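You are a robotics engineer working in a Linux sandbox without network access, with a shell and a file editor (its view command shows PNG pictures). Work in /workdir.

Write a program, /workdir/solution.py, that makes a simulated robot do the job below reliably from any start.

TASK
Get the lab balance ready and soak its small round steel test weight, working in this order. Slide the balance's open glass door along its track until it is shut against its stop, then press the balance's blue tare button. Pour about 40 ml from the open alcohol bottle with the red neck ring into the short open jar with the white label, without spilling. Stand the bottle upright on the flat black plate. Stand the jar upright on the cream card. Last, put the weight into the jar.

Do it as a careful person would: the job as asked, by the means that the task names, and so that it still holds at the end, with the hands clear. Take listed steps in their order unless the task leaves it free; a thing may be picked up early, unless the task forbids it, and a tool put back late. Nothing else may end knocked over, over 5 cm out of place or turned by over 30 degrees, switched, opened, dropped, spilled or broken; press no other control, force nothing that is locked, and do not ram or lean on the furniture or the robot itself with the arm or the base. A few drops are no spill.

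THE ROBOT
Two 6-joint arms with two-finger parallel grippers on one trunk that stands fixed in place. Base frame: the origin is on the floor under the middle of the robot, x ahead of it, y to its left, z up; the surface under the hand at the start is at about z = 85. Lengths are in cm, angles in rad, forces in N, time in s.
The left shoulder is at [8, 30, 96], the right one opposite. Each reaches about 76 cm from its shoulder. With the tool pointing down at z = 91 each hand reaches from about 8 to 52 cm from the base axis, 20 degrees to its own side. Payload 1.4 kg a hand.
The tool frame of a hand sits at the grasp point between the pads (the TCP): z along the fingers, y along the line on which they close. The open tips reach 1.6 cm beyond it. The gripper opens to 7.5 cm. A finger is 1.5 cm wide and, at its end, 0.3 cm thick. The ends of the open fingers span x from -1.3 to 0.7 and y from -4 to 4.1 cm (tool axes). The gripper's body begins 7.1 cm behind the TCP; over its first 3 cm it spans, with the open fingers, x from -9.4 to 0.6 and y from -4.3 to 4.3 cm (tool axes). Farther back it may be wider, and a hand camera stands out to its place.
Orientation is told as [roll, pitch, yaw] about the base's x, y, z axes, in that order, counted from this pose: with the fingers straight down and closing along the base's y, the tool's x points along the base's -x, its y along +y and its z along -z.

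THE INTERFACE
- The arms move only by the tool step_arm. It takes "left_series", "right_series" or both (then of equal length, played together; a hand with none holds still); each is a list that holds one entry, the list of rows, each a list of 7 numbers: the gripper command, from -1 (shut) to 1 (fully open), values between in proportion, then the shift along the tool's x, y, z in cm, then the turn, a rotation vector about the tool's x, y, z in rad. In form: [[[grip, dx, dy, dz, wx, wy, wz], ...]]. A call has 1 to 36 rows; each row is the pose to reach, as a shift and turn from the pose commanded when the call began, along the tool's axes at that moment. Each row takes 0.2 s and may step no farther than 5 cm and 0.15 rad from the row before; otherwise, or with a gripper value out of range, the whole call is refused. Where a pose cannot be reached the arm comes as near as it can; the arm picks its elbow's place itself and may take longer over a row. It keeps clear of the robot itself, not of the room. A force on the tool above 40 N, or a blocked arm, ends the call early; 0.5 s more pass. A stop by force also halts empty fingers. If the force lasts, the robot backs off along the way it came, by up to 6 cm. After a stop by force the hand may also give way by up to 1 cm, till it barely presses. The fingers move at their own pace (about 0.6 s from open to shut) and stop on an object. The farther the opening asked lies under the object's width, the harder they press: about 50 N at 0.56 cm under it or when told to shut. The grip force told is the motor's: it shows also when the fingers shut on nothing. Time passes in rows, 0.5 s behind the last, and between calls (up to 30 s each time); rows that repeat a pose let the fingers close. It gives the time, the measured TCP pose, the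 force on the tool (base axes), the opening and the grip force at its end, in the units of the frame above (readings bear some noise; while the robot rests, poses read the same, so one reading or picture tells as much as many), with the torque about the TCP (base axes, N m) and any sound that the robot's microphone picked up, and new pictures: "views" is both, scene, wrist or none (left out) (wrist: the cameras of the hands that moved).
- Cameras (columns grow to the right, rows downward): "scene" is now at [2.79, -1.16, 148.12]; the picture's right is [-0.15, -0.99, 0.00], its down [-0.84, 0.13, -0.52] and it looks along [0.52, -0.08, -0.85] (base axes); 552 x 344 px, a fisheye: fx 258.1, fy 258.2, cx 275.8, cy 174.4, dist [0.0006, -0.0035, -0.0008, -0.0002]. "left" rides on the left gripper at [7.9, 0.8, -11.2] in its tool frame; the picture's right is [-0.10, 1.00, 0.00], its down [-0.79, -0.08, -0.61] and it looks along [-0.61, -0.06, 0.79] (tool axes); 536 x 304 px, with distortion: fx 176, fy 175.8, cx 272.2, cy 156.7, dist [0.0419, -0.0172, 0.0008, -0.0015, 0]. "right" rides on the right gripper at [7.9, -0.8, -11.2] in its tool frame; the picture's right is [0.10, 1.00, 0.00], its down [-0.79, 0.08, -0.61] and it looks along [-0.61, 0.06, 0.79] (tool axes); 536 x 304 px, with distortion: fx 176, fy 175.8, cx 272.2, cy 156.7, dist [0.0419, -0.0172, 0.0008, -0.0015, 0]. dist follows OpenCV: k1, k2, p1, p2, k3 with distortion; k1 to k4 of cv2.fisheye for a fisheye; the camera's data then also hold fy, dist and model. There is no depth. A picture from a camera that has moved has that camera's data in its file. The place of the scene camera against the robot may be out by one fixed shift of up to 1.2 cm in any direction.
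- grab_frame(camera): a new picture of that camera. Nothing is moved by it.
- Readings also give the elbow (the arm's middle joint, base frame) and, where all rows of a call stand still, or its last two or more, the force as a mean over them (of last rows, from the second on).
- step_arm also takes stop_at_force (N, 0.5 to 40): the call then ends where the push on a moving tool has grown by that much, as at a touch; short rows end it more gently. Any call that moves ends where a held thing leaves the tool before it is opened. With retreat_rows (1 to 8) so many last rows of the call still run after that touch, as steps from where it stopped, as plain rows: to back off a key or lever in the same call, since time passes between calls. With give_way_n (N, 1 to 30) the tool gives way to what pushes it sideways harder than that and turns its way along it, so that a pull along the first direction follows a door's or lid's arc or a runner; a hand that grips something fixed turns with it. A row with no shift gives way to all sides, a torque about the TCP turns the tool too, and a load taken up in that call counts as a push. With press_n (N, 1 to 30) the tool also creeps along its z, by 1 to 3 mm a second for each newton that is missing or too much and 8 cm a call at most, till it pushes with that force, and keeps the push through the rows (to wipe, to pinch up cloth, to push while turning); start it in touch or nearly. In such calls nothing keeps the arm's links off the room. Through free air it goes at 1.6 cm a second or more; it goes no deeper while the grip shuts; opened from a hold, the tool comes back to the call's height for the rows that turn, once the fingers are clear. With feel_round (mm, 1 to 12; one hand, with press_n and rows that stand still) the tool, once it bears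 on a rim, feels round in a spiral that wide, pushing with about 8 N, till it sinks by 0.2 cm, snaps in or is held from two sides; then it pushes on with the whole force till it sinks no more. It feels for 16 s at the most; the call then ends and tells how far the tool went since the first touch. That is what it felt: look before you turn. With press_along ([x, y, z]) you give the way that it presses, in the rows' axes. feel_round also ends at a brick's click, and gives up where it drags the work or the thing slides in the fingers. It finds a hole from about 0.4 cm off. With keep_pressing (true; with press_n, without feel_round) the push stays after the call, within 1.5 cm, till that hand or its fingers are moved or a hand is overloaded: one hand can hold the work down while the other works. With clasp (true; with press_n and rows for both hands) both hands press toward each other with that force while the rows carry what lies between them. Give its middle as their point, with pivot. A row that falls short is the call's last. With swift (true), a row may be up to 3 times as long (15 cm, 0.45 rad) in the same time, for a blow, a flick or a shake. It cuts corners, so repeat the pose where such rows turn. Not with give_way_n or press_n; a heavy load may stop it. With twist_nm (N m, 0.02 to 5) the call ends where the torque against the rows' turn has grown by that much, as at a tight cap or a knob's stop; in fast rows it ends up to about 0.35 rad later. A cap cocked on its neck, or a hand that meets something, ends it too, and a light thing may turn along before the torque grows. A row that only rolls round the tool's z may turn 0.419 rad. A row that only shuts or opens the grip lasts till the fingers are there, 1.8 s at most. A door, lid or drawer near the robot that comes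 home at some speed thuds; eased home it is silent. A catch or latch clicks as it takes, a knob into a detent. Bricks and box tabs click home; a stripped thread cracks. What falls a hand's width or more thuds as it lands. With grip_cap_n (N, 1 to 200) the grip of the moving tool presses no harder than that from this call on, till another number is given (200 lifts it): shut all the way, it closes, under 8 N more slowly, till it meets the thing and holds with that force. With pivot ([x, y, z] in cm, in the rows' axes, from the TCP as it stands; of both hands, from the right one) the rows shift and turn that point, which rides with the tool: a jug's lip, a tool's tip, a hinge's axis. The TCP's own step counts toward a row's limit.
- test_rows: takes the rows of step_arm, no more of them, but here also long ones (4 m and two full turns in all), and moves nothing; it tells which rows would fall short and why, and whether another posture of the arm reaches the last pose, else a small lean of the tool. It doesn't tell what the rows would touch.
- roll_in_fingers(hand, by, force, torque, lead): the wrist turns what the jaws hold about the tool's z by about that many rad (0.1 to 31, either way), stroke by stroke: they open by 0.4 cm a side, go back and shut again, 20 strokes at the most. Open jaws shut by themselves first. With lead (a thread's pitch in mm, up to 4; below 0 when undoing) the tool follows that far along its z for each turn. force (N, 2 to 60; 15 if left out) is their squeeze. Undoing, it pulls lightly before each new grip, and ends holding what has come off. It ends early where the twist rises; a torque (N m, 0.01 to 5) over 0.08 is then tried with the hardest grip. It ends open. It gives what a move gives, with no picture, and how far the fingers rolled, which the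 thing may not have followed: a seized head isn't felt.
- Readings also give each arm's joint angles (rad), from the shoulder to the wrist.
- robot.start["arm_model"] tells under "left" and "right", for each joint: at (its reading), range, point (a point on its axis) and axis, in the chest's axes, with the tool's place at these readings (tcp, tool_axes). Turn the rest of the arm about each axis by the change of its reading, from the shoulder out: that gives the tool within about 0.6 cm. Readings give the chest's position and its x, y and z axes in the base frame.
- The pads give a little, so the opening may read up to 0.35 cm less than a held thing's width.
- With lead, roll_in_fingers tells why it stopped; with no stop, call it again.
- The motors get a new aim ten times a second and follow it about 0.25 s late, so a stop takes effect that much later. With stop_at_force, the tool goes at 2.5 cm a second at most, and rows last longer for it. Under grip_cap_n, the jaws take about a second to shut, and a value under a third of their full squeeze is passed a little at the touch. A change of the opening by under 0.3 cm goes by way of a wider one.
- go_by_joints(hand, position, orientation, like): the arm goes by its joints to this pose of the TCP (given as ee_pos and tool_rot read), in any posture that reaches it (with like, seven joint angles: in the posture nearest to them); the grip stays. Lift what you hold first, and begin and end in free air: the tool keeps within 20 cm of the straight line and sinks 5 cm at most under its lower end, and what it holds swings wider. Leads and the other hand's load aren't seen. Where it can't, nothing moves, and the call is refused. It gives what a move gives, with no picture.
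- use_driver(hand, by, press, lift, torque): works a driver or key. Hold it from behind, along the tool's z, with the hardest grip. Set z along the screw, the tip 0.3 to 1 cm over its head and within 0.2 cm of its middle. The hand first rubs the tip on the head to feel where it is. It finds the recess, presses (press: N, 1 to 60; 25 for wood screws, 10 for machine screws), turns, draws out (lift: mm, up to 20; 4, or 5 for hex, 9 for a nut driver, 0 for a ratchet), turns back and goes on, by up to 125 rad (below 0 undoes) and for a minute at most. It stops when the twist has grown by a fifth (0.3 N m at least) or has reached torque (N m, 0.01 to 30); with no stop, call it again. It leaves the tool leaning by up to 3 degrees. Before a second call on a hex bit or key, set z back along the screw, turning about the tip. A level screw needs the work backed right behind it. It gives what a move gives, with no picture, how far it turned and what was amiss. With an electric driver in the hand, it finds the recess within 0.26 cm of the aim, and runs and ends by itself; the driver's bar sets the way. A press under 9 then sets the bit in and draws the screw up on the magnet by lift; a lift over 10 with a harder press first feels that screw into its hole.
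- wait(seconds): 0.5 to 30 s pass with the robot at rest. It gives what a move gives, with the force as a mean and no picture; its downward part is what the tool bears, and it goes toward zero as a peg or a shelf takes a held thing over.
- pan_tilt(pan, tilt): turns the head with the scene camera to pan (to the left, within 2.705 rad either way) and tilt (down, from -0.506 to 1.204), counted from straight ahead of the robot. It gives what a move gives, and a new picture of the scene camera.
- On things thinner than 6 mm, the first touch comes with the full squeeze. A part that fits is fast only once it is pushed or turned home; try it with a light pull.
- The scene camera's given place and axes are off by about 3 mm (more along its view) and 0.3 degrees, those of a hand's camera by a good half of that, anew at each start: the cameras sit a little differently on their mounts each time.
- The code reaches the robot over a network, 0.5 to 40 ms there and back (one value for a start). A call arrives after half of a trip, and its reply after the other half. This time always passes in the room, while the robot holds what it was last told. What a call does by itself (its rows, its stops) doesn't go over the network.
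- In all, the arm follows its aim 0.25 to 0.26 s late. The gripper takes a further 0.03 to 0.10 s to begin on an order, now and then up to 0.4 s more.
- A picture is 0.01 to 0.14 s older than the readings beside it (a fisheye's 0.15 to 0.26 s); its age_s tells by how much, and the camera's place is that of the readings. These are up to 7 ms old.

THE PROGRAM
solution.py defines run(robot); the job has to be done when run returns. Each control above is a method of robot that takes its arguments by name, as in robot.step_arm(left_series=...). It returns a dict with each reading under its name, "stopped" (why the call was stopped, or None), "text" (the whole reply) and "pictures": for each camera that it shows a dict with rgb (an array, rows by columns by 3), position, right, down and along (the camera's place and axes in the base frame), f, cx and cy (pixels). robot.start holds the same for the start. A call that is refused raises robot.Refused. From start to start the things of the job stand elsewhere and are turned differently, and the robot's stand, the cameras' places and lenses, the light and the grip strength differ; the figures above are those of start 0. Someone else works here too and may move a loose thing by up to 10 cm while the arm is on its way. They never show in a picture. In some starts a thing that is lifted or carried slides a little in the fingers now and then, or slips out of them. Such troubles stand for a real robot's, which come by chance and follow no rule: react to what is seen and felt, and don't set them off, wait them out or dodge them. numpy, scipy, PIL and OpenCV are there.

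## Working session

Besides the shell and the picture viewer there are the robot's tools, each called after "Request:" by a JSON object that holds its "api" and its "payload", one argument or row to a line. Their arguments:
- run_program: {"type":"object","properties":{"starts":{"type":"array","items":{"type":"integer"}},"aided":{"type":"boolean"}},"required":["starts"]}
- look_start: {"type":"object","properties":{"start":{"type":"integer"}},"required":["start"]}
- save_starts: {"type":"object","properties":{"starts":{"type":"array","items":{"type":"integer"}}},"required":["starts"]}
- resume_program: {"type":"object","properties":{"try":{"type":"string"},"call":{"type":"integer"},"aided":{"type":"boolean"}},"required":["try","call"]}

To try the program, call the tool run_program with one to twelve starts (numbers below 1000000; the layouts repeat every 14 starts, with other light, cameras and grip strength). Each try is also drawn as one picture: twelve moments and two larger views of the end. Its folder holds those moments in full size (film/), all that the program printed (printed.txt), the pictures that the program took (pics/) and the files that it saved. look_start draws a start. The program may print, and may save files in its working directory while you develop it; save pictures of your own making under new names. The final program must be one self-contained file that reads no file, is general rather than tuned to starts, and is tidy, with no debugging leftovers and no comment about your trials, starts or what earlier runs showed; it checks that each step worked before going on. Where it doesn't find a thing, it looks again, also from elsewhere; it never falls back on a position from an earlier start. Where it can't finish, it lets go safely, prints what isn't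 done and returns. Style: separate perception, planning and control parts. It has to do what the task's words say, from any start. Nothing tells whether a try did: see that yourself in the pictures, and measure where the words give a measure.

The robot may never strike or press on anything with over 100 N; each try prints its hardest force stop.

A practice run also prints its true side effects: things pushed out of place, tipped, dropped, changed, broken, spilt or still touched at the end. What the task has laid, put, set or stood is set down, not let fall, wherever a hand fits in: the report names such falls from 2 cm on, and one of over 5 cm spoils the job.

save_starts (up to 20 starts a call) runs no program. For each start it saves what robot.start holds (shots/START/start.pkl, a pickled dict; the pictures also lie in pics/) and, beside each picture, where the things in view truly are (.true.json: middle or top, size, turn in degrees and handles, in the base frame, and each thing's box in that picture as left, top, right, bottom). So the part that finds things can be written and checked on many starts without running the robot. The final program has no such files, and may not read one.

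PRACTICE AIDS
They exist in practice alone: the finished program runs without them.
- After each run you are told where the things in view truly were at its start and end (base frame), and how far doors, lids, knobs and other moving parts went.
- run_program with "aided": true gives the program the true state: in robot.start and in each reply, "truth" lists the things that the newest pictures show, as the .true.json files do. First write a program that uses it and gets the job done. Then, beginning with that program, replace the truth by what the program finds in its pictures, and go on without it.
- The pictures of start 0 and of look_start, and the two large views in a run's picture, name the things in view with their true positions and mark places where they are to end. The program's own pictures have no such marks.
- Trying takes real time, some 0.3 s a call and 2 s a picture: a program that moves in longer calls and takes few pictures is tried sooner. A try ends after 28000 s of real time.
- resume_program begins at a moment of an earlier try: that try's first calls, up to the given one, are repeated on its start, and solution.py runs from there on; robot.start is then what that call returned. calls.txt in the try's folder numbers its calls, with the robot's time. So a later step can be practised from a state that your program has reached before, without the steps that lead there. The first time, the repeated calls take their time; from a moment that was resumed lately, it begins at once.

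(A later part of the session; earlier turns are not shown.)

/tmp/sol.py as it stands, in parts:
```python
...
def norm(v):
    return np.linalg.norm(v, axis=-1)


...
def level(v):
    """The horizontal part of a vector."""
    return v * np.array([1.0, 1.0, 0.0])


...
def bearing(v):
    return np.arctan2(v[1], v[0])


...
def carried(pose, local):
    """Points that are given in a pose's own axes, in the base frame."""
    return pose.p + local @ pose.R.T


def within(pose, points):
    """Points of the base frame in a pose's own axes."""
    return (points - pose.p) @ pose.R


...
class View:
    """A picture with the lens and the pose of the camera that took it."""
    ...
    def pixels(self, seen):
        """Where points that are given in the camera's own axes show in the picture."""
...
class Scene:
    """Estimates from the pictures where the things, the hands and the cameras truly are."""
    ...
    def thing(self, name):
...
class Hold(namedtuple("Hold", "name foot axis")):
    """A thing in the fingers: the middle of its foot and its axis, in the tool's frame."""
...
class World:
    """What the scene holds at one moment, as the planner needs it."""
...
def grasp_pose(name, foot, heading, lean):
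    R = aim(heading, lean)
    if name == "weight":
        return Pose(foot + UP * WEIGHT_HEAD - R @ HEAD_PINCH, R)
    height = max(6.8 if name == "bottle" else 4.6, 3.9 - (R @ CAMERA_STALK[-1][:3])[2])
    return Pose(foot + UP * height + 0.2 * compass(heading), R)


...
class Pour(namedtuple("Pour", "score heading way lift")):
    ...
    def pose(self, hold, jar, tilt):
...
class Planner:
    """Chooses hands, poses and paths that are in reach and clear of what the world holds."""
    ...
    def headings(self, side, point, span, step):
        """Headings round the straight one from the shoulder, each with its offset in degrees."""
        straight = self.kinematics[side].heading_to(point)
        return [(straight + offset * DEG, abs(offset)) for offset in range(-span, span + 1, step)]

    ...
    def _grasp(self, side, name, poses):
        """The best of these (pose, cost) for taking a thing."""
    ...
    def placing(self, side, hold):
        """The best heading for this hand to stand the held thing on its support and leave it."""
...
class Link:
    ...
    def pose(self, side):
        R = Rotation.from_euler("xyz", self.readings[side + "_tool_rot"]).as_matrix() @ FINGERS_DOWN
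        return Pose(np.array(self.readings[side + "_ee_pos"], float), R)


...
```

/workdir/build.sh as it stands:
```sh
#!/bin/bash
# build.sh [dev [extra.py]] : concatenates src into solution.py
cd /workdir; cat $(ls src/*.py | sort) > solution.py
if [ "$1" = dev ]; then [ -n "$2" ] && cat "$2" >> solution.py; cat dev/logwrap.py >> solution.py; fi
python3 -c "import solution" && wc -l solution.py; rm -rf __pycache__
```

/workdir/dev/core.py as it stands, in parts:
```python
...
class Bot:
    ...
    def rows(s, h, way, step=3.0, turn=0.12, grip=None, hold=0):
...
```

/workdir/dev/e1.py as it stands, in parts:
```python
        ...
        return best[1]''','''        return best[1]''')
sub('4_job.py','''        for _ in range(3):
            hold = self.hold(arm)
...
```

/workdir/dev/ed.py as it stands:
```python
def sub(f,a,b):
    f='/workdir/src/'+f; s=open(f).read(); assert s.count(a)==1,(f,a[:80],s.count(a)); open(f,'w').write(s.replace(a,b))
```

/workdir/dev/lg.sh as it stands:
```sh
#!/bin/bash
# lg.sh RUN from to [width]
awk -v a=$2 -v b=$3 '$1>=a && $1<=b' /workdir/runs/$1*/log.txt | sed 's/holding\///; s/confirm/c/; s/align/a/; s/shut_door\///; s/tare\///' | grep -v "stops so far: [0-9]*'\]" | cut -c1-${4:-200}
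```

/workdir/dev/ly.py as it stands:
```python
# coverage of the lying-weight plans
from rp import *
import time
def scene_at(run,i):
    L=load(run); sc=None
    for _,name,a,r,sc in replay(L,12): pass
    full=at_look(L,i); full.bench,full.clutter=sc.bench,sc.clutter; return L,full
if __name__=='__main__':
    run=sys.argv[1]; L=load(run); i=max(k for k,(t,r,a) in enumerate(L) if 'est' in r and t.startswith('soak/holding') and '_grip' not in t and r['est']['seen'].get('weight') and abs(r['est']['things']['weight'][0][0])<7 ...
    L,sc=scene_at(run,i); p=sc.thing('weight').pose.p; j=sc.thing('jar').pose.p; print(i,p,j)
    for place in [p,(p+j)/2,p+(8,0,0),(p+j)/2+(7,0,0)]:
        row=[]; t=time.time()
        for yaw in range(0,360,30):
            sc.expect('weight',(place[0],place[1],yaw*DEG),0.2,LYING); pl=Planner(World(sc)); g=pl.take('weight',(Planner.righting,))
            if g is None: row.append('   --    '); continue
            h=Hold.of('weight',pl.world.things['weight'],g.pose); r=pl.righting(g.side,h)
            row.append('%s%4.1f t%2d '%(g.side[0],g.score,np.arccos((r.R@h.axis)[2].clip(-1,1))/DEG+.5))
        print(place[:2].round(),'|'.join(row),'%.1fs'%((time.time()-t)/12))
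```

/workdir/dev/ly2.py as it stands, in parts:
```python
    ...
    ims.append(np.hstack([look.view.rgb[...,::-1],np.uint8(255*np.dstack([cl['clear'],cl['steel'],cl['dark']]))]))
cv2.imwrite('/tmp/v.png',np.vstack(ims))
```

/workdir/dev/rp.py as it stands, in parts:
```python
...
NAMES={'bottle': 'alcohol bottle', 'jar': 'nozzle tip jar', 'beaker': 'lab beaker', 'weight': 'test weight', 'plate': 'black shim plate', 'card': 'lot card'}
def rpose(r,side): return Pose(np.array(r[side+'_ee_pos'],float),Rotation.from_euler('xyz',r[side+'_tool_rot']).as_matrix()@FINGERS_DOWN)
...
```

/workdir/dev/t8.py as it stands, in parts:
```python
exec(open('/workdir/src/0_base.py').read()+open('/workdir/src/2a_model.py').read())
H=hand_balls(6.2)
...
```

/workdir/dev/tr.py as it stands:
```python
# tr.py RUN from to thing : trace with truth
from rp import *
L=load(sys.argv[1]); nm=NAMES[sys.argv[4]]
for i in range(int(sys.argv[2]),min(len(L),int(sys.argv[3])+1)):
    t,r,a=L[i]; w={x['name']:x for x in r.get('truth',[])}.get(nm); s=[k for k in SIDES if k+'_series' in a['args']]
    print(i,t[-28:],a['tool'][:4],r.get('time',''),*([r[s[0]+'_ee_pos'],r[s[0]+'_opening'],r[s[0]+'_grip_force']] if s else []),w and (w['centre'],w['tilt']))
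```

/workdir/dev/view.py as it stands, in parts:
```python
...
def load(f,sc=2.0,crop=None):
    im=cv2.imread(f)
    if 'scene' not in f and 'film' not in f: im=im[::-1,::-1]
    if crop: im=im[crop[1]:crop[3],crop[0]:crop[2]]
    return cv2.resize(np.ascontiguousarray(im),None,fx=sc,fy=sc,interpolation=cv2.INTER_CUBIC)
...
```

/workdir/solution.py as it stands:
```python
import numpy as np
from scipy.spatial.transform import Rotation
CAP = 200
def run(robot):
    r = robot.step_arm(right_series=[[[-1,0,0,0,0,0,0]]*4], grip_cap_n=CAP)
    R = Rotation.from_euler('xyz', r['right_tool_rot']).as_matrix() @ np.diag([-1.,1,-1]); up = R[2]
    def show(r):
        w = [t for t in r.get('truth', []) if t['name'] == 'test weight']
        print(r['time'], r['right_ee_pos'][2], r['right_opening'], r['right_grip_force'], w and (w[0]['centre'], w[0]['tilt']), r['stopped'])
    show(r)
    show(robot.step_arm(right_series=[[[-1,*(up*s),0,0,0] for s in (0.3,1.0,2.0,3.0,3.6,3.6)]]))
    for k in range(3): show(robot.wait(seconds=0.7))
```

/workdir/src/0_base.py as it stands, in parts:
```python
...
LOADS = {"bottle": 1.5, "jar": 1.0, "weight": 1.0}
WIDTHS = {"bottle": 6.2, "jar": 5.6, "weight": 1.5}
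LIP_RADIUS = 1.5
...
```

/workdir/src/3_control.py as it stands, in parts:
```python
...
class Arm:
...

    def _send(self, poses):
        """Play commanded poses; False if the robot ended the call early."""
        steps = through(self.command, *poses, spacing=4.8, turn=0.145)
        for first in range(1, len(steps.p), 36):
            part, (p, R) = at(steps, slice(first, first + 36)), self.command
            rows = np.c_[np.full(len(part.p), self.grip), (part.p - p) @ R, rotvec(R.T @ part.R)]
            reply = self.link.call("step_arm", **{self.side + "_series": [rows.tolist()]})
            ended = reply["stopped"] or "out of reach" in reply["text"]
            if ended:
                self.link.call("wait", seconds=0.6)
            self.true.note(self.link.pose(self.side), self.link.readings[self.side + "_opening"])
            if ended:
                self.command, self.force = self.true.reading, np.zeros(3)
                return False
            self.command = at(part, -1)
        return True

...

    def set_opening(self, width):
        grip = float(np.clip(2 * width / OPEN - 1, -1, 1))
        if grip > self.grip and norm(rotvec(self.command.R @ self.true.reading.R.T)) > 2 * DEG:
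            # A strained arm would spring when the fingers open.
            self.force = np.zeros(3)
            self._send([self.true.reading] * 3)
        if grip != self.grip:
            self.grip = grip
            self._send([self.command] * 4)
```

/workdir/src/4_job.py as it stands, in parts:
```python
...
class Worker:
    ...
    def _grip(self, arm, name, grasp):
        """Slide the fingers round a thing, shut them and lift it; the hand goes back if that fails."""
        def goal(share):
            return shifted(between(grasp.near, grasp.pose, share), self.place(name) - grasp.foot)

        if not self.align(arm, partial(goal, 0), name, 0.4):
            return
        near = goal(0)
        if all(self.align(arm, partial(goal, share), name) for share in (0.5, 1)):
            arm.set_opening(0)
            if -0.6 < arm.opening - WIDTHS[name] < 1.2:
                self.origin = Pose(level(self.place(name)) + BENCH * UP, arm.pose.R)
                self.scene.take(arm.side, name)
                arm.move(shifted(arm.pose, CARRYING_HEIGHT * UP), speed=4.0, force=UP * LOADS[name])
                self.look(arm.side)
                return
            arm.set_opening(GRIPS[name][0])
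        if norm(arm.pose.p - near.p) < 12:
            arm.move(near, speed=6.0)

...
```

```bash
cd /workdir/dev; python - <<'E'
from ed import sub
sub('0_base.py','''WIDTHS = {''','''SQUEEZES = {"bottle": 200.0, "jar": 200.0, "weight": 15.0}
WIDTHS = {''')
sub('3_control.py','''    def _send(self, poses):''','''    def _send(self, poses, **options):''')
sub('3_control.py','''**{self.side + "_series": [rows.tolist()]})''','''**{self.side + "_series": [rows.tolist()]}, **options)''')
sub('3_control.py','''    def set_opening(self, width):
''','''    def set_opening(self, width, **options):
''')
sub('3_control.py','''            self._send([self.command] * 4)''','''            self._send([self.command] * 4, **options)''')
sub('4_job.py','''            arm.set_opening(0)
            if -0.6 <''','''            arm.set_opening(0, grip_cap_n=SQUEEZES[name])
            if -0.6 <''')
E
cd ..; ./build.sh dev; cat dev/h5.py dev/h6.py; cat dev/x_topple.py
```

```text
2409 solution.py
from h2 import *
def unwrap(view,cam,pose,r,top,label=''):
    e=within(pose,cam.p); a0=bearing(e); half=np.arccos(r/norm(level(e)))*.95
    A,Z=np.meshgrid(a0+np.linspace(-half,half,130),np.arange(top,-.01,-.025))
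    px=view.pixels(within(cam,carried(pose,np.stack([r*np.cos(A),r*np.sin(A),Z],-1))))
    im=cv2.remap(np.float32(view.rgb[...,::-1]),np.float32(px),None,cv2.INTER_CUBIC)
    im=np.uint8(np.clip(128+3.0*(im-cv2.GaussianBlur(im,(0,0),40)),0,255))
    for z in range(int(top)+1):
        y=int((top-z)/.025); cv2.line(im,(0,y),(8,y),(0,255,255),1); cv2.putText(im,str(z),(9,y+4),0,.35,(0,255,255),1)
    cv2.putText(im,label,(30,12),0,.45,(0,255,0),1); return im
if __name__=='__main__':
  ims=[]
  for run in RUNS:
    L=ll(run); b=truth_balance(L)
    for i,t,k,p,r in pics(L,['bottle mid','bottle at'],SIDES):
        T=truth_poses(r,b)
        v,cam,m,hidden=one(p,k,r,b,'bottle',T['bottle'])
        ims.append(unwrap(v,cam,m.pose,3.0,9,run[9:]+' q%.2f'%m.quality))
  grid(ims,13)
from h5 import *
ims=[];jm=[]
for run in RUNS:
    L=ll(run); b=truth_balance(L)
    tl=[th['tilt'] for i,t,k,p,r in pics(L,['tilt84','hold0','hold1','hold']) for th in r['truth'] if th['name']=='alcohol bottle']
    print(run,tl)
    for i,t,k,p,r in pics(L,['released plate'],SIDES):
        th=[x for x in r['truth'] if x['name']=='alcohol bottle'][0]
        v,cam,m,hidden=one(p,k,r,b,'bottle',Pose(np.r_[th['centre'][:2],85.3],np.eye(3)))
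        ims.append(unwrap(v,cam,m.pose,3.0,9,run[9:]+' t%s'%max(tl)))
    for i,t,k,p,r in pics(L,['jar at'],SIDES):
        T=truth_poses(r,b)
        v,cam,m,hidden=one(p,k,r,b,'jar',T['jar'])
        jm.append(unwrap(v,cam,m.pose,2.7,9,run[9:]+' q%.2f'%m.quality))
grid(ims+jm,13)
def vol(prof,tilt,n=120):
    z=np.linspace(prof[0,1],prof[-1,1],400); r=np.interp(z,prof[:,1],prof[:,0])
    h=prof[-1,1]*np.cos(tilt)-prof[-1,0]*np.sin(tilt)
    u=np.clip((z*np.cos(tilt)-h)/np.sin(tilt)/r,-1,1)
    return np.trapezoid(r*r*(np.arccos(u)-u*np.sqrt(1-u*u)),z)
for w in (.1,.15,.25):
    prof=np.array([(2.68-w,.3),(3.1-w,.5),(3.1-w,9.5),(2.66-w,10.05),(1.67-w,10.85),(1.67-w,12.8)])
    print(w,np.pi*(3.1-w)**2*6.2,[round(vol(prof,t*DEG)) for t in range(72,92,2)])


def run(robot):
    job = Job(robot); job.survey()
    try:
        for phi in (90, 0, -130, 180):
            try:
                arm = job.holding("weight")
                hold, pl = job.hold(arm), job.planner
                spots = pl.world.free_spots("weight")
                spot = spots[norm(spots - arm.kinematics.base).argmin()]
                straight, opts = arm.kinematics.heading_to(spot), []
                for (h, off), d in product(pl.headings(arm.side, spot, 90, 15), range(-90, 91, 10)):
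                    R = rot(np.cross(UP, compass(straight + (phi + d) * DEG)) * 50 * DEG) @ hold.upright(h)
                    pose = hold.over(spot + 0.3 * UP, R)
                    if pl.room(arm.side, through(pose, shifted(pose, 3 * UP)), 5.0, skip=("weight",)).min() > 0.8:
                        opts.append((abs(d) + off / 10, d, R))
                _, d, R = min(opts, key=lambda o: o[0])
                print("topple toward", round(straight / DEG + phi + d))
                job.origin = Pose(spot, R); job.withdraw(arm)
                arm.move(hold.over(spot + 0.4 * UP, R), speed=3.0); arm.set_opening(6.0)
                job.recover()
            except Dropped:
                job.recover()
        job.soak()
    finally:
        job.stand_down()
```

```bash
cd /workdir/dev; export MALLOC_TRIM_THRESHOLD_=1000000000 MALLOC_MMAP_THRESHOLD_=1000000000; cat > lv.py <<'E'
# lv.py RUN... : unwrapped bottle before/after and jar after
from rp import *
def unwrap(view,cam,pose,r,top,label=''):
    e=within(pose,cam.p); a0=bearing(e); half=np.arccos(r/norm(level(e)))*.95
    A,Z=np.meshgrid(a0+np.linspace(-half,half,130),np.arange(top,-.01,-.03))
    px=view.pixels(within(cam,carried(pose,np.stack([r*np.cos(A),r*np.sin(A),Z],-1))))
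    im=cv2.remap(np.float32(view.rgb[...,::-1]),np.float32(px),None,cv2.INTER_CUBIC)
    im=np.uint8(np.clip(128+3.0*(im-cv2.GaussianBlur(im,(0,0),40)),0,255))
    for z in range(int(top)+1):
        y=int((top-z)/.03); cv2.line(im,(0,y),(8,y),(0,255,255),1); cv2.putText(im,str(z),(9,y+4),0,.35,(0,255,255),1)
    cv2.putText(im,label,(25,12),0,.45,(0,255,0),1); return im
rows=[[],[],[]]
for run in sys.argv[1:]:
    L=load(run)
    def pick(name,start,key,last):
        c=[i for i,(t,r,a) in enumerate(L) if 'est' in r and t.startswith(start) and key in t and 'scene' not in r['pictures'] and r['est']['seen'].get(name) and not r['est']['held'] and norm(r['est']['camera'][0]-r['est']['things'][name][0])<24]
        i=c[last]; r=L[i][1]; v=View(list(r['pictures'].values())[0]); return v,Pose(*r['est']['camera']),Pose(*r['est']['things'][name])
    rows[0].append(unwrap(*pick('bottle','pour','_grip',0),3.0,9,run[9:]+' before'))
    rows[1].append(unwrap(*pick('bottle','stand','confirm',0),3.0,9,'after'))
    rows[2].append(unwrap(*pick('jar','stand','_grip',0),2.7,9,'jar'))
cv2.imwrite('/tmp/v.png',np.vstack([np.hstack(r) for r in rows]))
E
python lv.py 021_start27 021_start41 021_start15 021_start16 021_start17 021_start19 021_start20 021_start21 021_start22 021_start23; for s in 27 41 15 16 17 19 20 21 22 23; do grep "_pour_out" ../runs/021_start$s/log.txt | grep -o "true [0-9.]*" | sort -k2 -n | tail -1; done | tr '\n' ' '
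```

```text
true 82 true 82 true 82 true 81 true 81 true 81 true 82 true 82 true 81 true 81 
```

View /tmp/v.png

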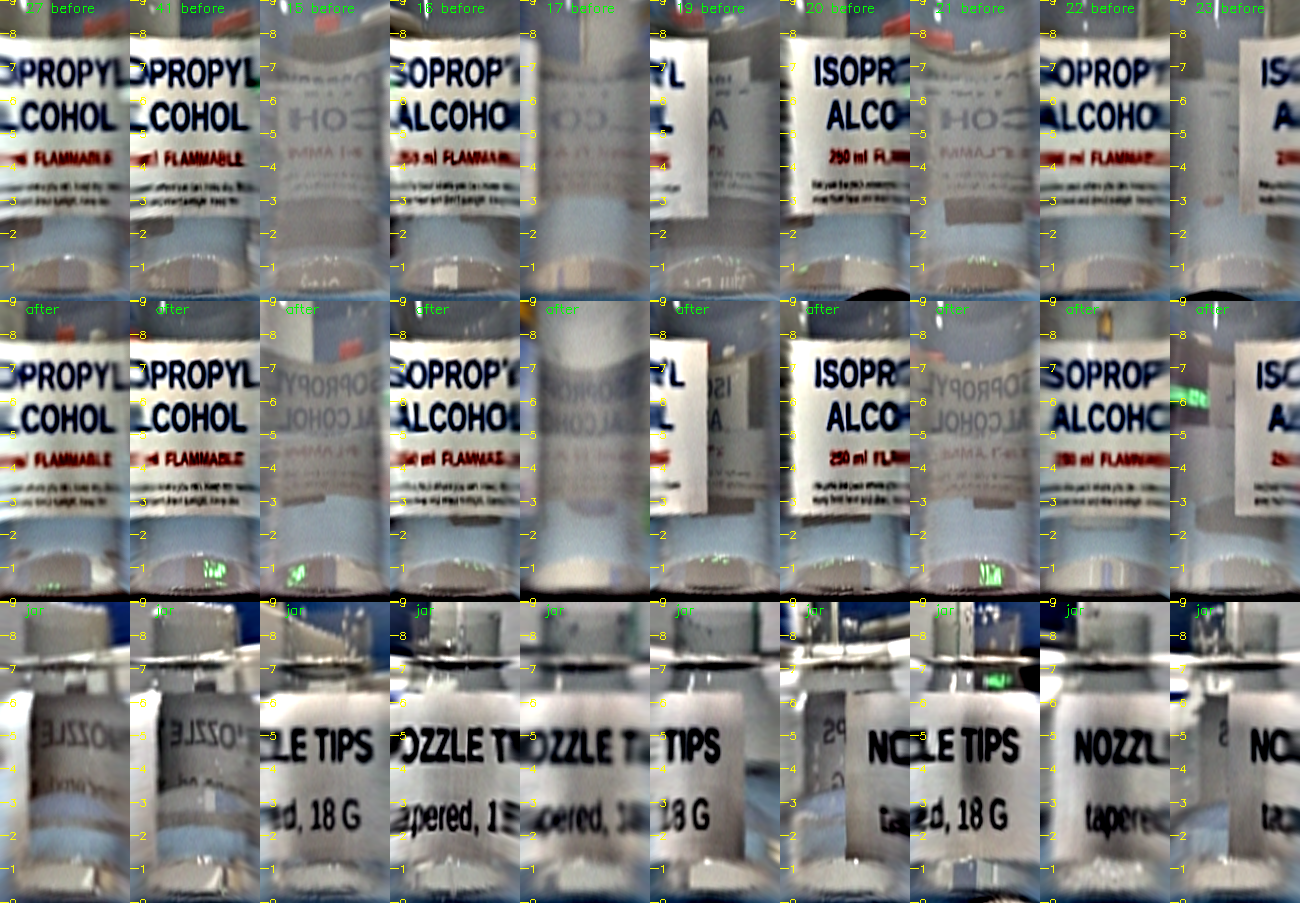

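```bash
cd /workdir; ./build.sh dev dev/x_topple.py
```

```text
2436 solution.py
```

Request:
{"api": "run_program", "payload": {
  "starts": [17,23],
  "aided": true
}}

```text
start 17: the program ran to its end; ended at 568 s after 311 calls; force stops 0; side effects: none; picture: runs/024_start17/film.png
truly, at the start (base frame, cm): lab balance side door middle [70.1, 0.9, 104.2], slid to 10.8 (shut 0.0, open 10.8); alcohol bottle middle [48.9, -6.6, 91.4], turned 63.0 degrees; nozzle tip jar middle [45.5, 17.4, 89.4], turned -99.0 degrees; black shim plate middle [45.4, -20.8, 85.1], turned -138.0 degrees; lot card middle [45.1, 5.7, 85.0], turned 50.0 degrees; test weight middle [43.7, 37.2, 86.8], turned -104.0 degrees; lab beaker middle [56.0, -25.0, 89.7], turned -90.0 degrees; nozzle tip middle [50.0, -46.0, 86.5], turned -90.0 degrees; sponge middle [61.0, -41.0, 86.6]; curing box cord middle [70.8, 44.4, 85.8]; lid middle [75.0, -25.0, 85.8], turned -90.0 degrees; curing box plug middle [75.8, 40.0, 90.2], turned -90.0 degrees; balance pan middle [73.6, 15.2, 94.3], turned -150.0 degrees; lab balance middle [72.3, 17.5, 100.5], turned -150.0 degrees; degreaser spray bottle middle [77.0, -47.0, 96.2], turned 110.0 degrees; pre-inked stamp middle [50.0, 70.0, 88.7], turned -90.0 degrees
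truly, at the end (base frame, cm): lab balance side door middle [70.1, 0.9, 104.2], slid to 10.8 (shut 0.0, open 10.8); lab balance tare button middle [62.4, 22.6, 91.1], slid to -0.0 (shut 0.0, open 0.2); alcohol bottle middle [48.9, -6.6, 91.4], turned 63.0 degrees; nozzle tip jar middle [45.1, 5.6, 89.4], turned -110.0 degrees; black shim plate middle [45.4, -20.8, 85.1], turned -138.0 degrees; lot card middle [45.1, 5.7, 85.0], turned 50.0 degrees; test weight middle [45.0, 5.8, 87.2], turned -21.0 degrees; nozzle tip middle [50.0, -46.0, 86.5], turned -90.0 degrees; nozzle tip middle [50.0, -43.0, 86.5], turned -90.0 degrees; nozzle tip middle [50.0, -40.0, 86.5], turned -90.0 degrees; nozzle tip middle [50.0, -37.0, 86.5], turned -90.0 degrees; pre-inked stamp middle [50.0, 70.0, 88.7], turned -90.0 degrees
truly, parts that move: lab balance side door slides from 0 (shut) to 108 (open) mm: 108 at the start, 108 to 108 on the way, 108 at the end; white print button slides from 0 (shut) to 4 (open) mm: -0 at the start, -0 to -0 on the way, -0 at the end; lab balance tare button slides from 0 (shut) to 2 (open) mm: -0 at the start, -0 to -0 on the way, -0 at the end; purple start button slides from 0 (shut) to 4 (open) mm: -0 at the start, -0 to -0 on the way, -0 at the end; curing box drawer slides from 0 (shut) to 160 (open) mm: 0 at the start, 0 to 0 on the way, 0 at the end; curing time dial turns from 0 (shut) to 180 (open) degrees: 0 at the start, 0 to 0 on the way, 0 at the end; printer power switch turns from 0 (shut) to 90 (open) degrees: 90 at the start, 90 to 90 on the way, 90 at the end
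 23 !! holding/_grip:2021 stopped in row 5 (left hand): the held thing left the tool; the commanded pose is now the measured one ['stopped in row 5 (left hand): the held thing left the tool; the comma
recovered
 30   find weight left True [43.95 37.14 85.  ] [49.42 36.05 85.  ] 0.0 [0.84 1.  ]
 30   INSPECT False [49.42 36.05 -0.71] [([48.9, 35.9, 86.8], -105.0, 0)]
topple toward 60
 49   find weight scene True [45.63 28.77 85.  ] [47.99 31.93 86.2 ] 1.2 [0.83 1.  ]
recovered
 52   find weight left True [47.82 31.68 86.2 ] [46.44 29.61 86.2 ] 1.2 [0.67 1.  ]
 52   INSPECT True [47.19 30.9  59.82] [([46.8, 31.0, 86.2], -29.0, 90)]
 86   INSPECT False [48.45 29.86 -2.17] [([47.8, 30.3, 86.8], 121.0, 0)]
topple toward -140
109   find weight scene True [49.16 30.94 85.  ] [47.12 28.46 85.  ] 0.0 [0.75 1.  ]
recovered
112   INSPECT True [48.13 29.04 28.4 ] [([46.9, 29.1, 86.2], 130.0, 90)]
142   find weight left True [49.18 32.66 86.2 ] [48.61 30.14 86.2 ] 1.2 [0.61 1.  ]
142   INSPECT True [48.96 31.6  76.52] [([48.4, 32.0, 86.2], -13.0, 90)]
182   INSPECT False [48.37 30.5   1.07] [([47.6, 31.0, 86.8], 151.0, 0)]
topple toward 181
202   find weight scene True [49.4  30.59 85.  ] [48.36 31.14 86.2 ] 1.2 [0.67 1.  ]
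recovered
238   INSPECT True [ 46.89  30.79 184.26] [([46.1, 31.2, 86.2], 93.0, 90)]
262   INSPECT False [48.41 30.36 -1.78] [([47.9, 30.7, 86.8], 11.0, 0)]
calls 311 pics 97 cpu 131

start 23: the program ran to its end; ended at 377 s after 198 calls; force stops 0; side effects: tip jar tipped; picture: runs/024_start23/film.png
truly, at the start (base frame, cm): lab balance side door middle [70.1, 0.9, 104.2], slid to 10.8 (shut 0.0, open 10.8); alcohol bottle middle [60.2, -9.1, 91.4], turned -13.0 degrees; nozzle tip jar middle [50.3, 20.7, 89.4], turned 7.0 degrees; black shim plate middle [58.7, -3.0, 85.1], turned -155.0 degrees; lot card middle [45.7, 9.3, 85.0], turned -4.0 degrees; test weight middle [50.8, 32.0, 86.8], turned -88.0 degrees; nozzle tip middle [50.0, -43.0, 86.5], turned -90.0 degrees; lab beaker middle [56.0, -25.0, 89.7], turned -90.0 degrees; nozzle tip middle [50.0, -46.0, 86.5], turned -90.0 degrees; sponge middle [61.0, -41.0, 86.6]; curing box cord middle [70.8, 44.4, 85.8]; lid middle [75.0, -25.0, 85.8], turned -90.0 degrees; curing box plug middle [75.8, 40.0, 90.2], turned -90.0 degrees; balance pan middle [73.6, 15.2, 94.3], turned -150.0 degrees; lab balance middle [72.3, 17.5, 100.5], turned -150.0 degrees; degreaser spray bottle middle [77.0, -47.0, 96.2], turned 110.0 degrees
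truly, at the end (base frame, cm): lab balance side door middle [70.1, 0.9, 104.2], slid to 10.8 (shut 0.0, open 10.8); lab balance tare button middle [62.4, 22.6, 91.1], slid to -0.0 (shut 0.0, open 0.2); alcohol bottle middle [60.2, -9.1, 91.4], turned -13.0 degrees; nozzle tip jar middle [48.4, 9.9, 87.8], turned 133.0 degrees; black shim plate middle [58.7, -3.0, 85.1], turned -155.0 degrees; lot card middle [45.7, 9.2, 85.0], turned -4.0 degrees; balance pan middle [73.6, 15.2, 94.3], turned -150.0 degrees; lab balance middle [72.3, 17.5, 100.5], turned -150.0 degrees; lab beaker middle [56.0, -25.0, 89.7], turned -90.0 degrees; nozzle tip middle [50.0, -46.0, 86.5], turned -90.0 degrees; nozzle tip middle [50.0, -43.0, 86.5], turned -90.0 degrees; nozzle tip middle [50.0, -40.0, 86.5], turned -90.0 degrees; nozzle tip middle [50.0, -37.0, 86.5], turned -90.0 degrees; printer power switch middle [82.5, -5.5, 97.0], turned to 90.0 degrees (shut 0.0, open 90.0); label printer middle [81.3, -9.5, 90.5], turned -90.0 degrees; curing box plug middle [75.8, 40.0, 90.2], turned -90.0 degrees
truly, parts that move: lab balance side door slides from 0 (shut) to 108 (open) mm: 108 at the start, 108 to 108 on the way, 108 at the end; white print button slides from 0 (shut) to 4 (open) mm: -0 at the start, -0 to -0 on the way, -0 at the end; lab balance tare button slides from 0 (shut) to 2 (open) mm: -0 at the start, -0 to -0 on the way, -0 at the end; purple start button slides from 0 (shut) to 4 (open) mm: -0 at the start, -0 to -0 on the way, -0 at the end; curing box drawer slides from 0 (shut) to 160 (open) mm: 0 at the start, 0 to 0 on the way, 0 at the end; printer power switch turns from 0 (shut) to 90 (open) degrees: 90 at the start, 90 to 90 on the way, 90 at the end
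topple toward 93
recovered
 33   INSPECT True [47.88 32.26 93.56] [([47.7, 32.7, 86.2], 3.0, 90)]
 62   INSPECT False [47.85 30.92  1.44] [([47.6, 30.9, 86.8], 115.0, 0)]
topple toward 61
 77   find weight scene True [47.23 29.64 85.  ] [48.24 30.04 86.2 ] 1.2 [0.84 1.  ]
recovered
 80   INSPECT True [49.09 31.31 62.23] [([49.0, 31.5, 86.2], 154.0, 90)]
113   INSPECT False [46.97 30.06  1.06] [([46.6, 30.0, 86.8], 96.0, 0)]
topple toward -130
135   find weight scene True [47.9  31.05 85.  ] [44.7  32.15 86.2 ] 1.2 [0.79 1.  ]
recovered
138   INSPECT True [ 43.65  31.18 219.39] [([43.5, 30.8, 86.2], 146.0, 90)]
159   INSPECT False [48.12 32.04  0.31] [([47.8, 31.9, 86.8], -81.0, 0)]
topple toward 183
173 !! withdraw/travel stopped in row 8 (left hand): the held thing left the tool; the commanded pose is now the measured one ['stopped in row 8 (left hand): the held thing left the tool; the commande
177   find weight scene True [48.96 32.42 85.  ] [48.2 33.1 86.2] 1.2 [0.73 1.  ]
recovered
197 !! soak/stand:2218/travel stopped in row 8 (left hand): the held thing left the tool; the commanded pose is now the measured one ['stopped in row 8 (left hand): the held thing left the tool; the c
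call last):
  File "solution.py", line 2324, in run
    job.soak()
    ~~~~~~~~^^
  File "solution.py", line 2232, in soak
    self.stand("jar")
    ~~~~~~~~~~^^^^^^^
  File "solution.py", line 2218, in stand
    if self.travel(arm, above(), support) and self.align(arm, above, support, 0.4):
       ~~~~~~~~~~~^^^^^^^^^^^^^^^^^^^^^^^
  File "solution.py", line 1932, in travel
    self.check_hold()
    ~~~~~~~~~~~~~~~^^
  File "solution.py", line 1818, in check_hold
    raise Dropped(f"the {held.name} slipped out of the fingers")
<run_path>.Dropped: the jar slipped out of the fingers

During handling of the above exception, another exception occurred:

Traceback (most recent call last):
  File "solution.py", line 2431, in run
    _run(robot)
    ~~~~^^^^^^^
  File "solution.py", line 2326, in run
    job.stand_down()
    ~~~~~~~~~~~~~~^^
  File "solution.py", line 2071, in stand_down
    self.empty_hands()
    ~~~~~~~~~~~~~~~~^^
  File "solution.py", line 2044, in empty_hands
    self.check_hold()
    ~~~~~~~~~~~~~~~^^
  File "solution.py", line 1818, in check_hold
    raise Dropped(f"the {held.name} slipped out of the fingers")
<run_path>.Dropped: the jar slipped out of the fingers

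calls 198 pics 68 cpu 95
```

```bash
cd /workdir/dev; python tr.py 024_start23 188 198 jar; ./lg.sh 024_start23 186 198 170; python tr.py 024_start23 169 175 weight;  python tr.py 024_start17 20 26 weight; python V.py 024_start23 3 1 - 194 196 
```

```text
188 209/holding/_grip:2016/align step 361.4 [47.27, 21.36, 92.38] 7.48 0.0 ([50.3, 20.7, 89.4], 0)
189 ing/_grip:2016/align/confirm grab  ([50.3, 20.7, 89.4], 0)
190 209/holding/_grip:2016/align step 364.4 [50.62, 20.76, 92.12] 7.48 0.0 ([50.3, 20.7, 89.4], 0)
191 ing/_grip:2016/align/confirm grab  ([50.3, 20.7, 89.4], 0)
192 tand:2209/holding/_grip:2017 step 366.8 [50.67, 20.72, 92.13] 5.04 57.3 ([50.3, 20.6, 89.4], 0)
193 tand:2209/holding/_grip:2021 step 368.8 [51.01, 20.67, 94.76] 5.04 56.6 ([50.7, 20.5, 92.0], 1)
194 tand:2209/holding/_grip:2022 grab  ([50.7, 20.5, 92.0], 1)
195 soak/stand:2218/travel step 372.8 [45.66, 14.58, 95.11] 5.04 57.5 ([45.3, 14.7, 92.3], 1)
196 ak/stand:2218/travel/confirm grab  ([45.3, 14.7, 92.3], 1)
197 soak/stand:2218/travel step 376.1 [46.39, 9.04, 95.18] 0.02 40.8 ([56.1, 1.8, 87.8], 90)
198 soak/stand:2218/travel wait 377.2 ([48.4, 9.9, 87.8], 90)
189 soak/stand:2209/_grip:2016/a/c L fin+90 wei+66 jar+54 car+97 pla+90 bal+80 bot+61 bea+64 | d 0.09 0.1 | car[0.4 0.1] pla[ 0.6 -0.1] bot[0.4 0.1] jar[0.2 0.1] wei[ 0.7
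189   a True [ 0.06 -0.05 -0.14] [ 0.24  0.23 -0.12]
191 soak/stand:2209/_grip:2016/a/c L fin+96 jar+54 car+97 pla+91 bal+80 bot+53 bea+84 | d 0.11 0.1 | car[0.4 0.1] pla[ 0.6 -0.1] bot[0.4 0.1] jar[0.2 0.1]
191   a True [-0.09 -0.    0.01] [-0.01  0.16 -0.1 ]
194 soak/stand:2209/_grip:2022 L jar+55 car+98 pla+93 bal+84 bot+57 bea+70 | d 0.09 0.1 | tilt 0.8 z 2.51 true 1 err [ 0.12  0.2  -0.09] | car[0.4 0.1] pla[ 0.6 -0.1] bot
196 soak/stand:2218/travel/c L jar+58 car+99 pla+96 bal+90 bot+70 bea+59 kno+92 | d 0.12 0.1 | tilt 1.0 z 2.75 true 1 err [ 0.25  0.08 -0.15] | car[0.4 0.1] pla[ 0.6 -0.1
197 !! soak/stand:2218/travel stopped in row 8 (left hand): the held thing left the tool; the commanded pose is now the measured one ['stopped in row 8 (left hand): the h
169 ing/_grip:2016/align/confirm grab  ([47.8, 31.9, 86.8], 0)
170 holding/_grip:2017 step 329.3 [47.56, 31.84, 89.25] 1.44 15.0 ([47.9, 31.9, 86.8], 0)
171 holding/_grip:2021 step 331.3 [47.52, 31.82, 91.36] 1.44 15.0 ([47.8, 31.8, 88.9], 0)
172 holding/_grip:2022 grab  ([47.8, 31.8, 88.9], 0)
173 withdraw/travel step 335.2 [47.41, 31.99, 92.16] 0.0 0.0 ([47.4, 35.0, 86.2], 90)
174 withdraw/travel wait 336.3 ([47.4, 35.0, 86.2], 90)
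175 recover step 338.9 [47.52, 31.97, 97.98] 0.0 0.0 ([47.4, 35.0, 86.2], 90)
20 holding/_grip:2016/align step 41.4 [43.48, 37.38, 89.54] 4.99 0.0 ([43.7, 37.2, 86.8], 0)
21 ing/_grip:2016/align/confirm grab  ([43.7, 37.2, 86.8], 0)
22 holding/_grip:2017 step 45.4 [43.57, 37.3, 89.59] 2.3 15.6 ([43.7, 37.2, 86.8], 0)
23 holding/_grip:2021 step 46.9 [43.76, 37.37, 90.76] 1.15 0.1 ([43.5, 37.0, 86.8], 0)
24 holding/_grip:2021 wait 48.0 ([43.5, 37.1, 86.8], 0)
25 recover step 50.6 [43.54, 37.48, 96.27] 0.01 0.0 ([43.5, 37.1, 86.8], 0)
26 cover/search/withdraw/travel step 54.3 [16.83, 51.56, 101.61] 0.01 0.1 ([43.5, 37.1, 86.8], 0)
```

```bash
cd /workdir/dev; export MALLOC_TRIM_THRESHOLD_=1000000000 MALLOC_MMAP_THRESHOLD_=1000000000; cat > s1.py <<'E'
# openings at the grips, and what happened to things that left the fingers
from rp import *
import os
for d in sorted(glob.glob('/workdir/runs/*')):
    run=os.path.basename(d)
    if run<'010' or not os.path.exists(d+'/log.pkl'): continue
    L=pickle.load(open(d+'/log.pkl','rb')); ops=[]
    if 'events' not in L[0][1]: continue
    for i,side,name,args,kw in L[0][1]['events']:
        if name=='take':
            s,n=args[0][1],args[1][1]; ops.append('%s%.2f'%(n[0],L[i][1][s+'_opening'])); last=None
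            for j in range(i+1,len(L)):
                r=L[j][1]
                if s+'_opening' not in r: continue
                a=L[j][2]['args'].get(s+'_series')
                if a and a[0][0][0]>-1: break
                T={t['name']:t for t in r.get('truth',[])}.get(NAMES[n]); P=rpose(r,s)
                if r[s+'_opening']<L[i][1][s+'_opening']-0.3:
                    h=bearing(P.R[:,2]); f=lambda T:T and ((rot(-UP*h)@(np.array(T['centre'])-P.p)).round(1).tolist(),T['tilt'])
                    T2={t['name']:t for t in L[j+1][1].get('truth',[])}.get(NAMES[n]) if j+1<len(L) else None
                    ops.append('\n    LOST %s call %d %s lean %d op %.2f before %s then %s later %s\n   '%(n,j,L[j][0][-22:],np.arccos(-P.R[2,2])/DEG,r[s+'_opening'],last,f(T),f(T2))); break
                if T: last=((rot(-UP*bearing(P.R[:,2]))@(np.array(T['centre'])-P.p)).round(1).tolist(),T['centre'][2])
    print(run,' '.join(ops))
E
python s1.py
```

```text
011_start1 b6.08 j5.34 
    LOST jar call 219 020/holding/_grip:1845 lean 57 op 4.64 before None then ([-0.6, 0.8, -3.1], 2) later ([-0.6, 0.8, -3.1], 2)
    w1.35
011_start12 
011_start13 b5.93 j5.35 w2.27
011_start2 b6.05 j5.39 w1.40
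011_start4 
011_start8 b6.09 j5.42 w1.38
012_start0 
012_start1 
013_start11 b5.94 b5.94 b5.91 b5.90 b5.94 b5.92
013_start3 b5.91 j5.38 w1.39
013_start5 b6.05 j5.48 w1.36
013_start6 b5.96 j5.47 w1.41
013_start7 b6.01 j5.32 w1.37
013_start9 b6.02 j5.34 w1.38
014_start11 b5.92 
    LOST bottle call 60 pour/travel lean 78 op 0.01 before ([-0.2, 0.7, -4.3], 93.2) then ([6.6, 0.4, -7.5], 0) later ([6.6, 0.4, -7.5], 0)
    b5.90 j5.40 w1.36 
    LOST weight call 193 soak/_dip:2080/travel lean 32 op 0.01 before ([-0.0, -0.1, -2.9], 88.5) then ([-1.0, 9.0, -6.3], 90) later ([-1.0, 9.0, -6.3], 90)
   
014_start3 b5.94 j5.36 w1.34
014_start9 b6.01 j5.00 w1.37
015_start11 
016_start3 w1.39
017_start3 w1.37
018_start9 w1.39
019_start11 w1.37 w2.29 w1.39 w2.31 w2.31 w1.40 w2.29 w1.38 w2.31 w1.38 
    LOST weight call 253 oak/holding/_grip:2011 lean 32 op 0.00 before None then ([-0.2, -0.2, -5.4], 0) later ([-0.2, -0.2, -5.4], 0)
   
019_start3 w1.37 w2.32 w1.39 w2.32 w1.42 w2.31 w1.35 w2.29 w1.40
020_start1 b6.05 j5.34 w1.36
020_start11 b5.92 j5.42 w1.36
020_start12 b6.04 j5.35 w1.39
020_start13 
020_start14 b5.95 j5.44 w1.41 
    LOST weight call 154 soak/_dip:2238/travel lean 33 op 0.01 before ([0.1, 0.1, -3.0], 89.2) then ([-1.9, 2.8, -6.3], 90) later ([-1.9, 2.8, -6.3], 90)
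    w2.33 w1.37
020_start4 b6.04 j5.46 w1.37
021_start15 b6.09 j5.38 w1.36
021_start16 b6.07 j5.40 w1.36
021_start17 b5.93 j5.40 w1.39
021_start19 b6.05 j5.46 w1.37
021_start20 b6.04 j5.43 w1.39
021_start21 b6.03 j5.35 w1.39
021_start22 b6.04 j5.46 w1.40
021_start23 b6.02 j5.36 w1.38
021_start27 b5.94 j5.33 w1.40 
    LOST weight call 140 oak/holding/_grip:2020 lean 41 op 0.03 before None then ([1.9, 3.6, -7.3], 172) later ([3.6, 77.4, -89.0], 61)
   
021_start41 b5.93 j5.36 w1.37
024_start17 w2.30 
    LOST weight call 23 holding/_grip:2021 lean 32 op 1.15 before None then ([-0.3, -0.3, -4.0], 0) later ([-0.3, -0.2, -4.0], 0)
    w1.44 w2.39 w1.44 w2.36 w2.36 w1.44 j5.31 w2.33 w1.47
024_start23 w1.42 w2.34 w1.42 w2.35 w1.42 w2.33 w1.44 
    LOST weight call 173 withdraw/travel lean 44 op 0.00 before ([0.3, -0.0, -2.5], 88.9) then ([-0.1, 3.0, -6.0], 90) later ([-0.1, 3.0, -6.0], 90)
    j5.04 
    LOST jar call 197 soak/stand:2218/travel lean 67 op 0.02 before ([-0.4, -0.0, -2.8], 92.3) then ([12.0, -1.9, -7.4], 90) later ([1.4, 1.7, -7.4], 90)
   
```

```bash
cd /workdir/dev; export MALLOC_TRIM_THRESHOLD_=1000000000 MALLOC_MMAP_THRESHOLD_=1000000000; cat > s2.py <<'E'
# true centre of the held thing in the estimated tool frame: jumps
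from rp import *
import os
for d in sorted(glob.glob('/workdir/runs/*')):
    run=os.path.basename(d)
    if run<(sys.argv[1] if sys.argv[1:] else '013') or not os.path.exists(d+'/log.pkl'): continue
    L=pickle.load(open(d+'/log.pkl','rb')); last=None; out=[]
    for i,(t,r,a) in enumerate(L):
        e=r.get('est')
        if not e: continue
        if not e['held']: last=None; continue
        s,n,hp=e['held']; T={t['name']:t for t in r.get('truth',[])}.get(NAMES[n])
        if not T or s not in r['pictures']: continue
        c=within(Pose(*e['tools'][s]),np.array(T['centre'])); est=within(Pose(*e['tools'][s]),carried(Pose(*e['things'][n]),UP*SHAPES[n].height/2))
        if last is not None and (norm(c-last[0])>0.5 or norm(est-last[1])>0.3): out.append('\n   %s %d %s true %s est %s'%(n,i,t[-24:],(c-last[0]).round(1),(est-last[1]).round(1)))
        last=c,est
    if out: print(run,''.join(out))
E
python s2.py
```

```text
013_start7 
   bottle 81 pour/travel/confirm true [-0.1 -0.1 -0. ] est [ 0.2 -0.  -0.3]
019_start11 
   weight 55 t/put_back/set_down:2024 true [-0.  -0.2  0.1] est [-0.3 -0.   0.5]
   weight 143 t/put_back/set_down:2024 true [-0.1 -0.1  0.1] est [-0.3 -0.   0.4]
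   weight 230 back/set_down:2021/align true [-0.6 -0.1 -0. ] est [0. 0. 0.]
019_start3 
   weight 50 back/set_down:2021/align true [ 0.8  0.3 -0.1] est [0. 0. 0.]
   weight 140 back/set_down:2021/align true [-0.4 -0.3 -0.3] est [-0. -0. -0.]
   weight 142 t/put_back/set_down:2024 true [0.1 0.  0. ] est [ 0.2 -0.  -0.4]
   weight 184 back/set_down:2021/align true [-0.6 -0.4 -0.2] est [-0.6  0.1  0.8]
   weight 187 back/set_down:2021/align true [0.1 0.  0.1] est [-0.3 -0.1  0.5]
020_start1 
   bottle 113 tand:2208/travel/confirm true [-0.3  0.5 -0.2] est [-0.  0. -0.]
020_start14 
   weight 180 ands/set_down:2021/align true [ 0.4 -0.3  0.1] est [-0.1  0.1  0.5]
024_start17 
   weight 79 ands/set_down:2031/align true [ 0.3 -0.7 -0.3] est [ 0.  -0.1  0. ]
   weight 135 ands/set_down:2031/align true [-0.1 -1.  -0.1] est [-0. -0. -0.]
   weight 171 ands/set_down:2031/align true [ 0.5 -1.1 -0.3] est [ 0.  -0.1  0. ]
   weight 252 ands/set_down:2031/align true [-0.3 -0.9  0.7] est [-0.5 -0.   0.8]
```

```bash
cd /workdir/dev; export MALLOC_TRIM_THRESHOLD_=1000000000 MALLOC_MMAP_THRESHOLD_=1000000000; grep -h "TAKE jar" ../runs/0{13,14,20,21,24}*/log.txt | awk '{print $4,$5,$7,$9}' | tr '\n' ';'; echo; grep -h "TAKE weight" ../runs/0{13,14,20,21}*/log.txt | awk '{print $4,$5,$7,$9}' | tr '\n' ';'; echo;  grep -h "TAKE bottle" ../runs/0{13,14,20,21}*/log.txt | awk '{print $4,$5,$7,$9}' | tr '\n' ';'; cat > j2.py <<'E'
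from ly import *
S=sys.modules[Scene.__module__]
for run in sys.argv[1:]:
    L=load(run); i=max(k for k,(t,r,a) in enumerate(L) if 'est' in r and 'stand' in t and t.endswith('holding/confirm'))
    L,sc=scene_at(run,i); pl=Planner(World(sc)); print(run,i,sc.thing('jar').pose.p)
    for side in SIDES:
        row=[]
        for lean in (40,50,58,61,66):
            g=pl._grasp(side,'jar',[(grasp_pose('jar',sc.thing('jar').pose.p,h,lean*DEG),o/60) for h,o in pl.headings(side,sc.thing('jar').pose.p,48,8)])
            p=g and pl.placing(side,Hold.of('jar',sc.thing('jar').pose,g.pose))
            row.append('%d: %s %s'%(lean,g and round(g.score,2),p and round(p.score,2)))
        print('  ',side,' | '.join(row))
E
python j2.py 024_start23 014_start9 011_start1
```

```text
left 5.0 -17.75 50.0;left 5.0 -20.97 50.0;left 5.0 -10.95 50.0;left 5.0 -32.83 50.0;left 5.0 -11.76 50.0;left 5.0 -5.94 50.0;left 5.0 -5.74 50.0;left 5.0 -17.81 50.0;left 4.4 -4.66 66.0;left 4.4 -4.76 66.0;right 4.8 40.03 58.0;left 5.0 -6.51 50.0;left 5.0 -17.19 50.0;left 5.0 -9.97 50.0;left 5.0 3.19 50.0;right 4.8 40.2 58.0;left 5.0 -19.14 50.0;left 5.0 -17.34 50.0;left 5.0 -20.9 50.0;right 5.0 32.83 50.0;left 5.0 -32.79 50.0;left 5.0 -13.07 50.0;left 5.0 -11.79 50.0;right 4.8 -0.99 50.0;right 4.8 -1.04 50.0;left 5.0 -19.0 50.0;left 4.4 -11.61 66.0;
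left 5.0 10.6 30.0;left 4.8 -5.5 38.0;left 5.0 -0.29 30.0;left 3.8 -16.29 50.0;left 3.8 -9.24 50.0;left 5.0 2.82 30.0;left 5.0 19.73 30.0;left 5.0 10.64 30.0;left 5.0 2.8 30.0;left 5.0 -0.53 30.0;left 5.0 -9.31 30.0;left 5.0 19.72 30.0;left 5.0 13.47 30.0;left 3.8 -3.83 50.0;left 5.0 3.9 30.0;left 5.0 7.82 30.0;left 2.72 54.59 35.0;left 5.0 -5.79 30.0;left 5.0 15.69 30.0;left 5.0 -0.33 30.0;left 4.8 -4.47 38.0;left 5.0 11.01 30.0;left 4.8 -5.42 38.0;left 5.0 -0.6 30.0;left 3.8 -16.35 50.0;left 5.0 12.5 30.0;left 5.0 2.74 30.0;right 4.8 18.85 38.0;right 4.8 18.84 38.0;right 5.0 15.26 30.0;
left 3.33 -33.98 74.0;left 3.33 -34.0 74.0;left 3.33 -33.82 74.0;left 3.33 -34.02 74.0;left 3.33 -33.96 74.0;left 3.33 -34.2 74.0;left 4.67 -40.5 68.0;right 3.89 4.33 68.0;left 4.67 -37.92 68.0;right 4.53 2.2 68.0;left 4.67 -35.85 68.0;left 3.33 -33.98 74.0;left 4.67 -34.46 68.0;left 4.67 -40.49 68.0;left 4.67 -35.88 68.0;right 2.37 12.96 68.0;left 3.33 -33.97 74.0;right 3.07 7.16 68.0;right 4.56 -32.15 68.0;left 4.46 -58.69 68.0;left 3.89 -35.27 68.0;right 2.83 13.13 68.0;right 3.71 -10.29 68.0;left 4.67 -40.3 68.0;right 3.84 4.32 68.0;right 3.8 17.96 68.0;right 4.53 2.04 68.0;left 3.33 -34.32 74.0;left 4.67 -35.72 68.0;right 4.56 -32.36 68.0;right 4.56 -32.45 68.0;Traceback (most recent call last):
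  File "/workdir/dev/j2.py", line 4, in <module>
    L=load(run); i=max(k for k,(t,r,a) in enumerate(L) if 'est' in r and 'stand' in t and t.endswith('holding/confirm'))
                   ~~~^^^^^^^^^^^^^^^^^^^^^^^^^^^^^^^^^^^^^^^^^^^^^^^^^^^^^^^^^^^^^^^^^^^^^^^^^^^^^^^^^^^^^^^^^^^^^^^^^^
ValueError: max() iterable argument is empty
```

```bash
cd /workdir/dev; export MALLOC_TRIM_THRESHOLD_=1000000000 MALLOC_MMAP_THRESHOLD_=1000000000; sed -i "s/i=max(k for k,(t,r,a) in enumerate(L) if .*/i=[int(l.split()[0]) for l in open('..\/runs\/'+run+'\/log.txt') if 'TAKE jar' in l][-1]; i=max(k for k in range(i+1) if 'est' in L[k][1])/" j2.py; python j2.py 024_start23 014_start9 021_start23; python V.py 024_start23 2 1.3 - 6 183 2>&1 | tail -1;  ./lg.sh 024_start23 178 184 170
```

```text
024_start23 178 [50.51 20.85 85.  ]
   left 40: 0.65 2.5 | 50: 0.76 2.5 | 58: 1.38 2.5 | 61: 2.19 2.5 | 66: 2.5 2.5
   right 40: None None | 50: None None | 58: 1.3 2.5 | 61: 2.12 2.5 | 66: 2.5 2.5
014_start9 129 [48.92 26.43 85.  ]
   left 40: 1.83 2.5 | 50: 1.77 2.5 | 58: 1.83 2.5 | 61: 1.97 2.5 | 66: 2.5 2.5
   right 40: None None | 50: None None | 58: None None | 61: None None | 66: 2.5 2.5
021_start23 123 [50.35 20.74 85.  ]
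   left 40: 2.5 2.5 | 50: 2.5 2.5 | 58: 2.5 2.5 | 61: 2.5 2.5 | 66: 2.5 2.5
   right 40: None None | 50: None None | 58: 2.5 2.5 | 61: 2.5 2.5 | 66: 2.5 2.5
178 soak/stand:2206/c S car+75 jar+62 wei+70 pla+89 bot+62 bal+92 bea+74 but+96 kno+96 | car[0.4 0.1] pla[ 0.5 -0.1] bot[0.4 0. ] jar[0.2 0.1] wei[ 0.7 -1.9]
178   TAKE jar left 4.4 head -11.61 lean 66.0
181 soak/stand:2209/travel/c L fin+77 wei+50 jar+57 car?90 bal+81 but+83 kno+92 | d 0.07 0.1 | jar[0.2 0.1] wei[ 0.8 -1.8]
183 soak/stand:2209/travel/c L fin+97 wei+63 jar+63 car+97 pla+94 bal+84 bot+70 | d 0.02 0.0 | car[0.4 0.1] pla[ 0.5 -0.1] bot[0.4 0. ] jar[0.2 0.1] wei[ 0.7 -1.8]
```

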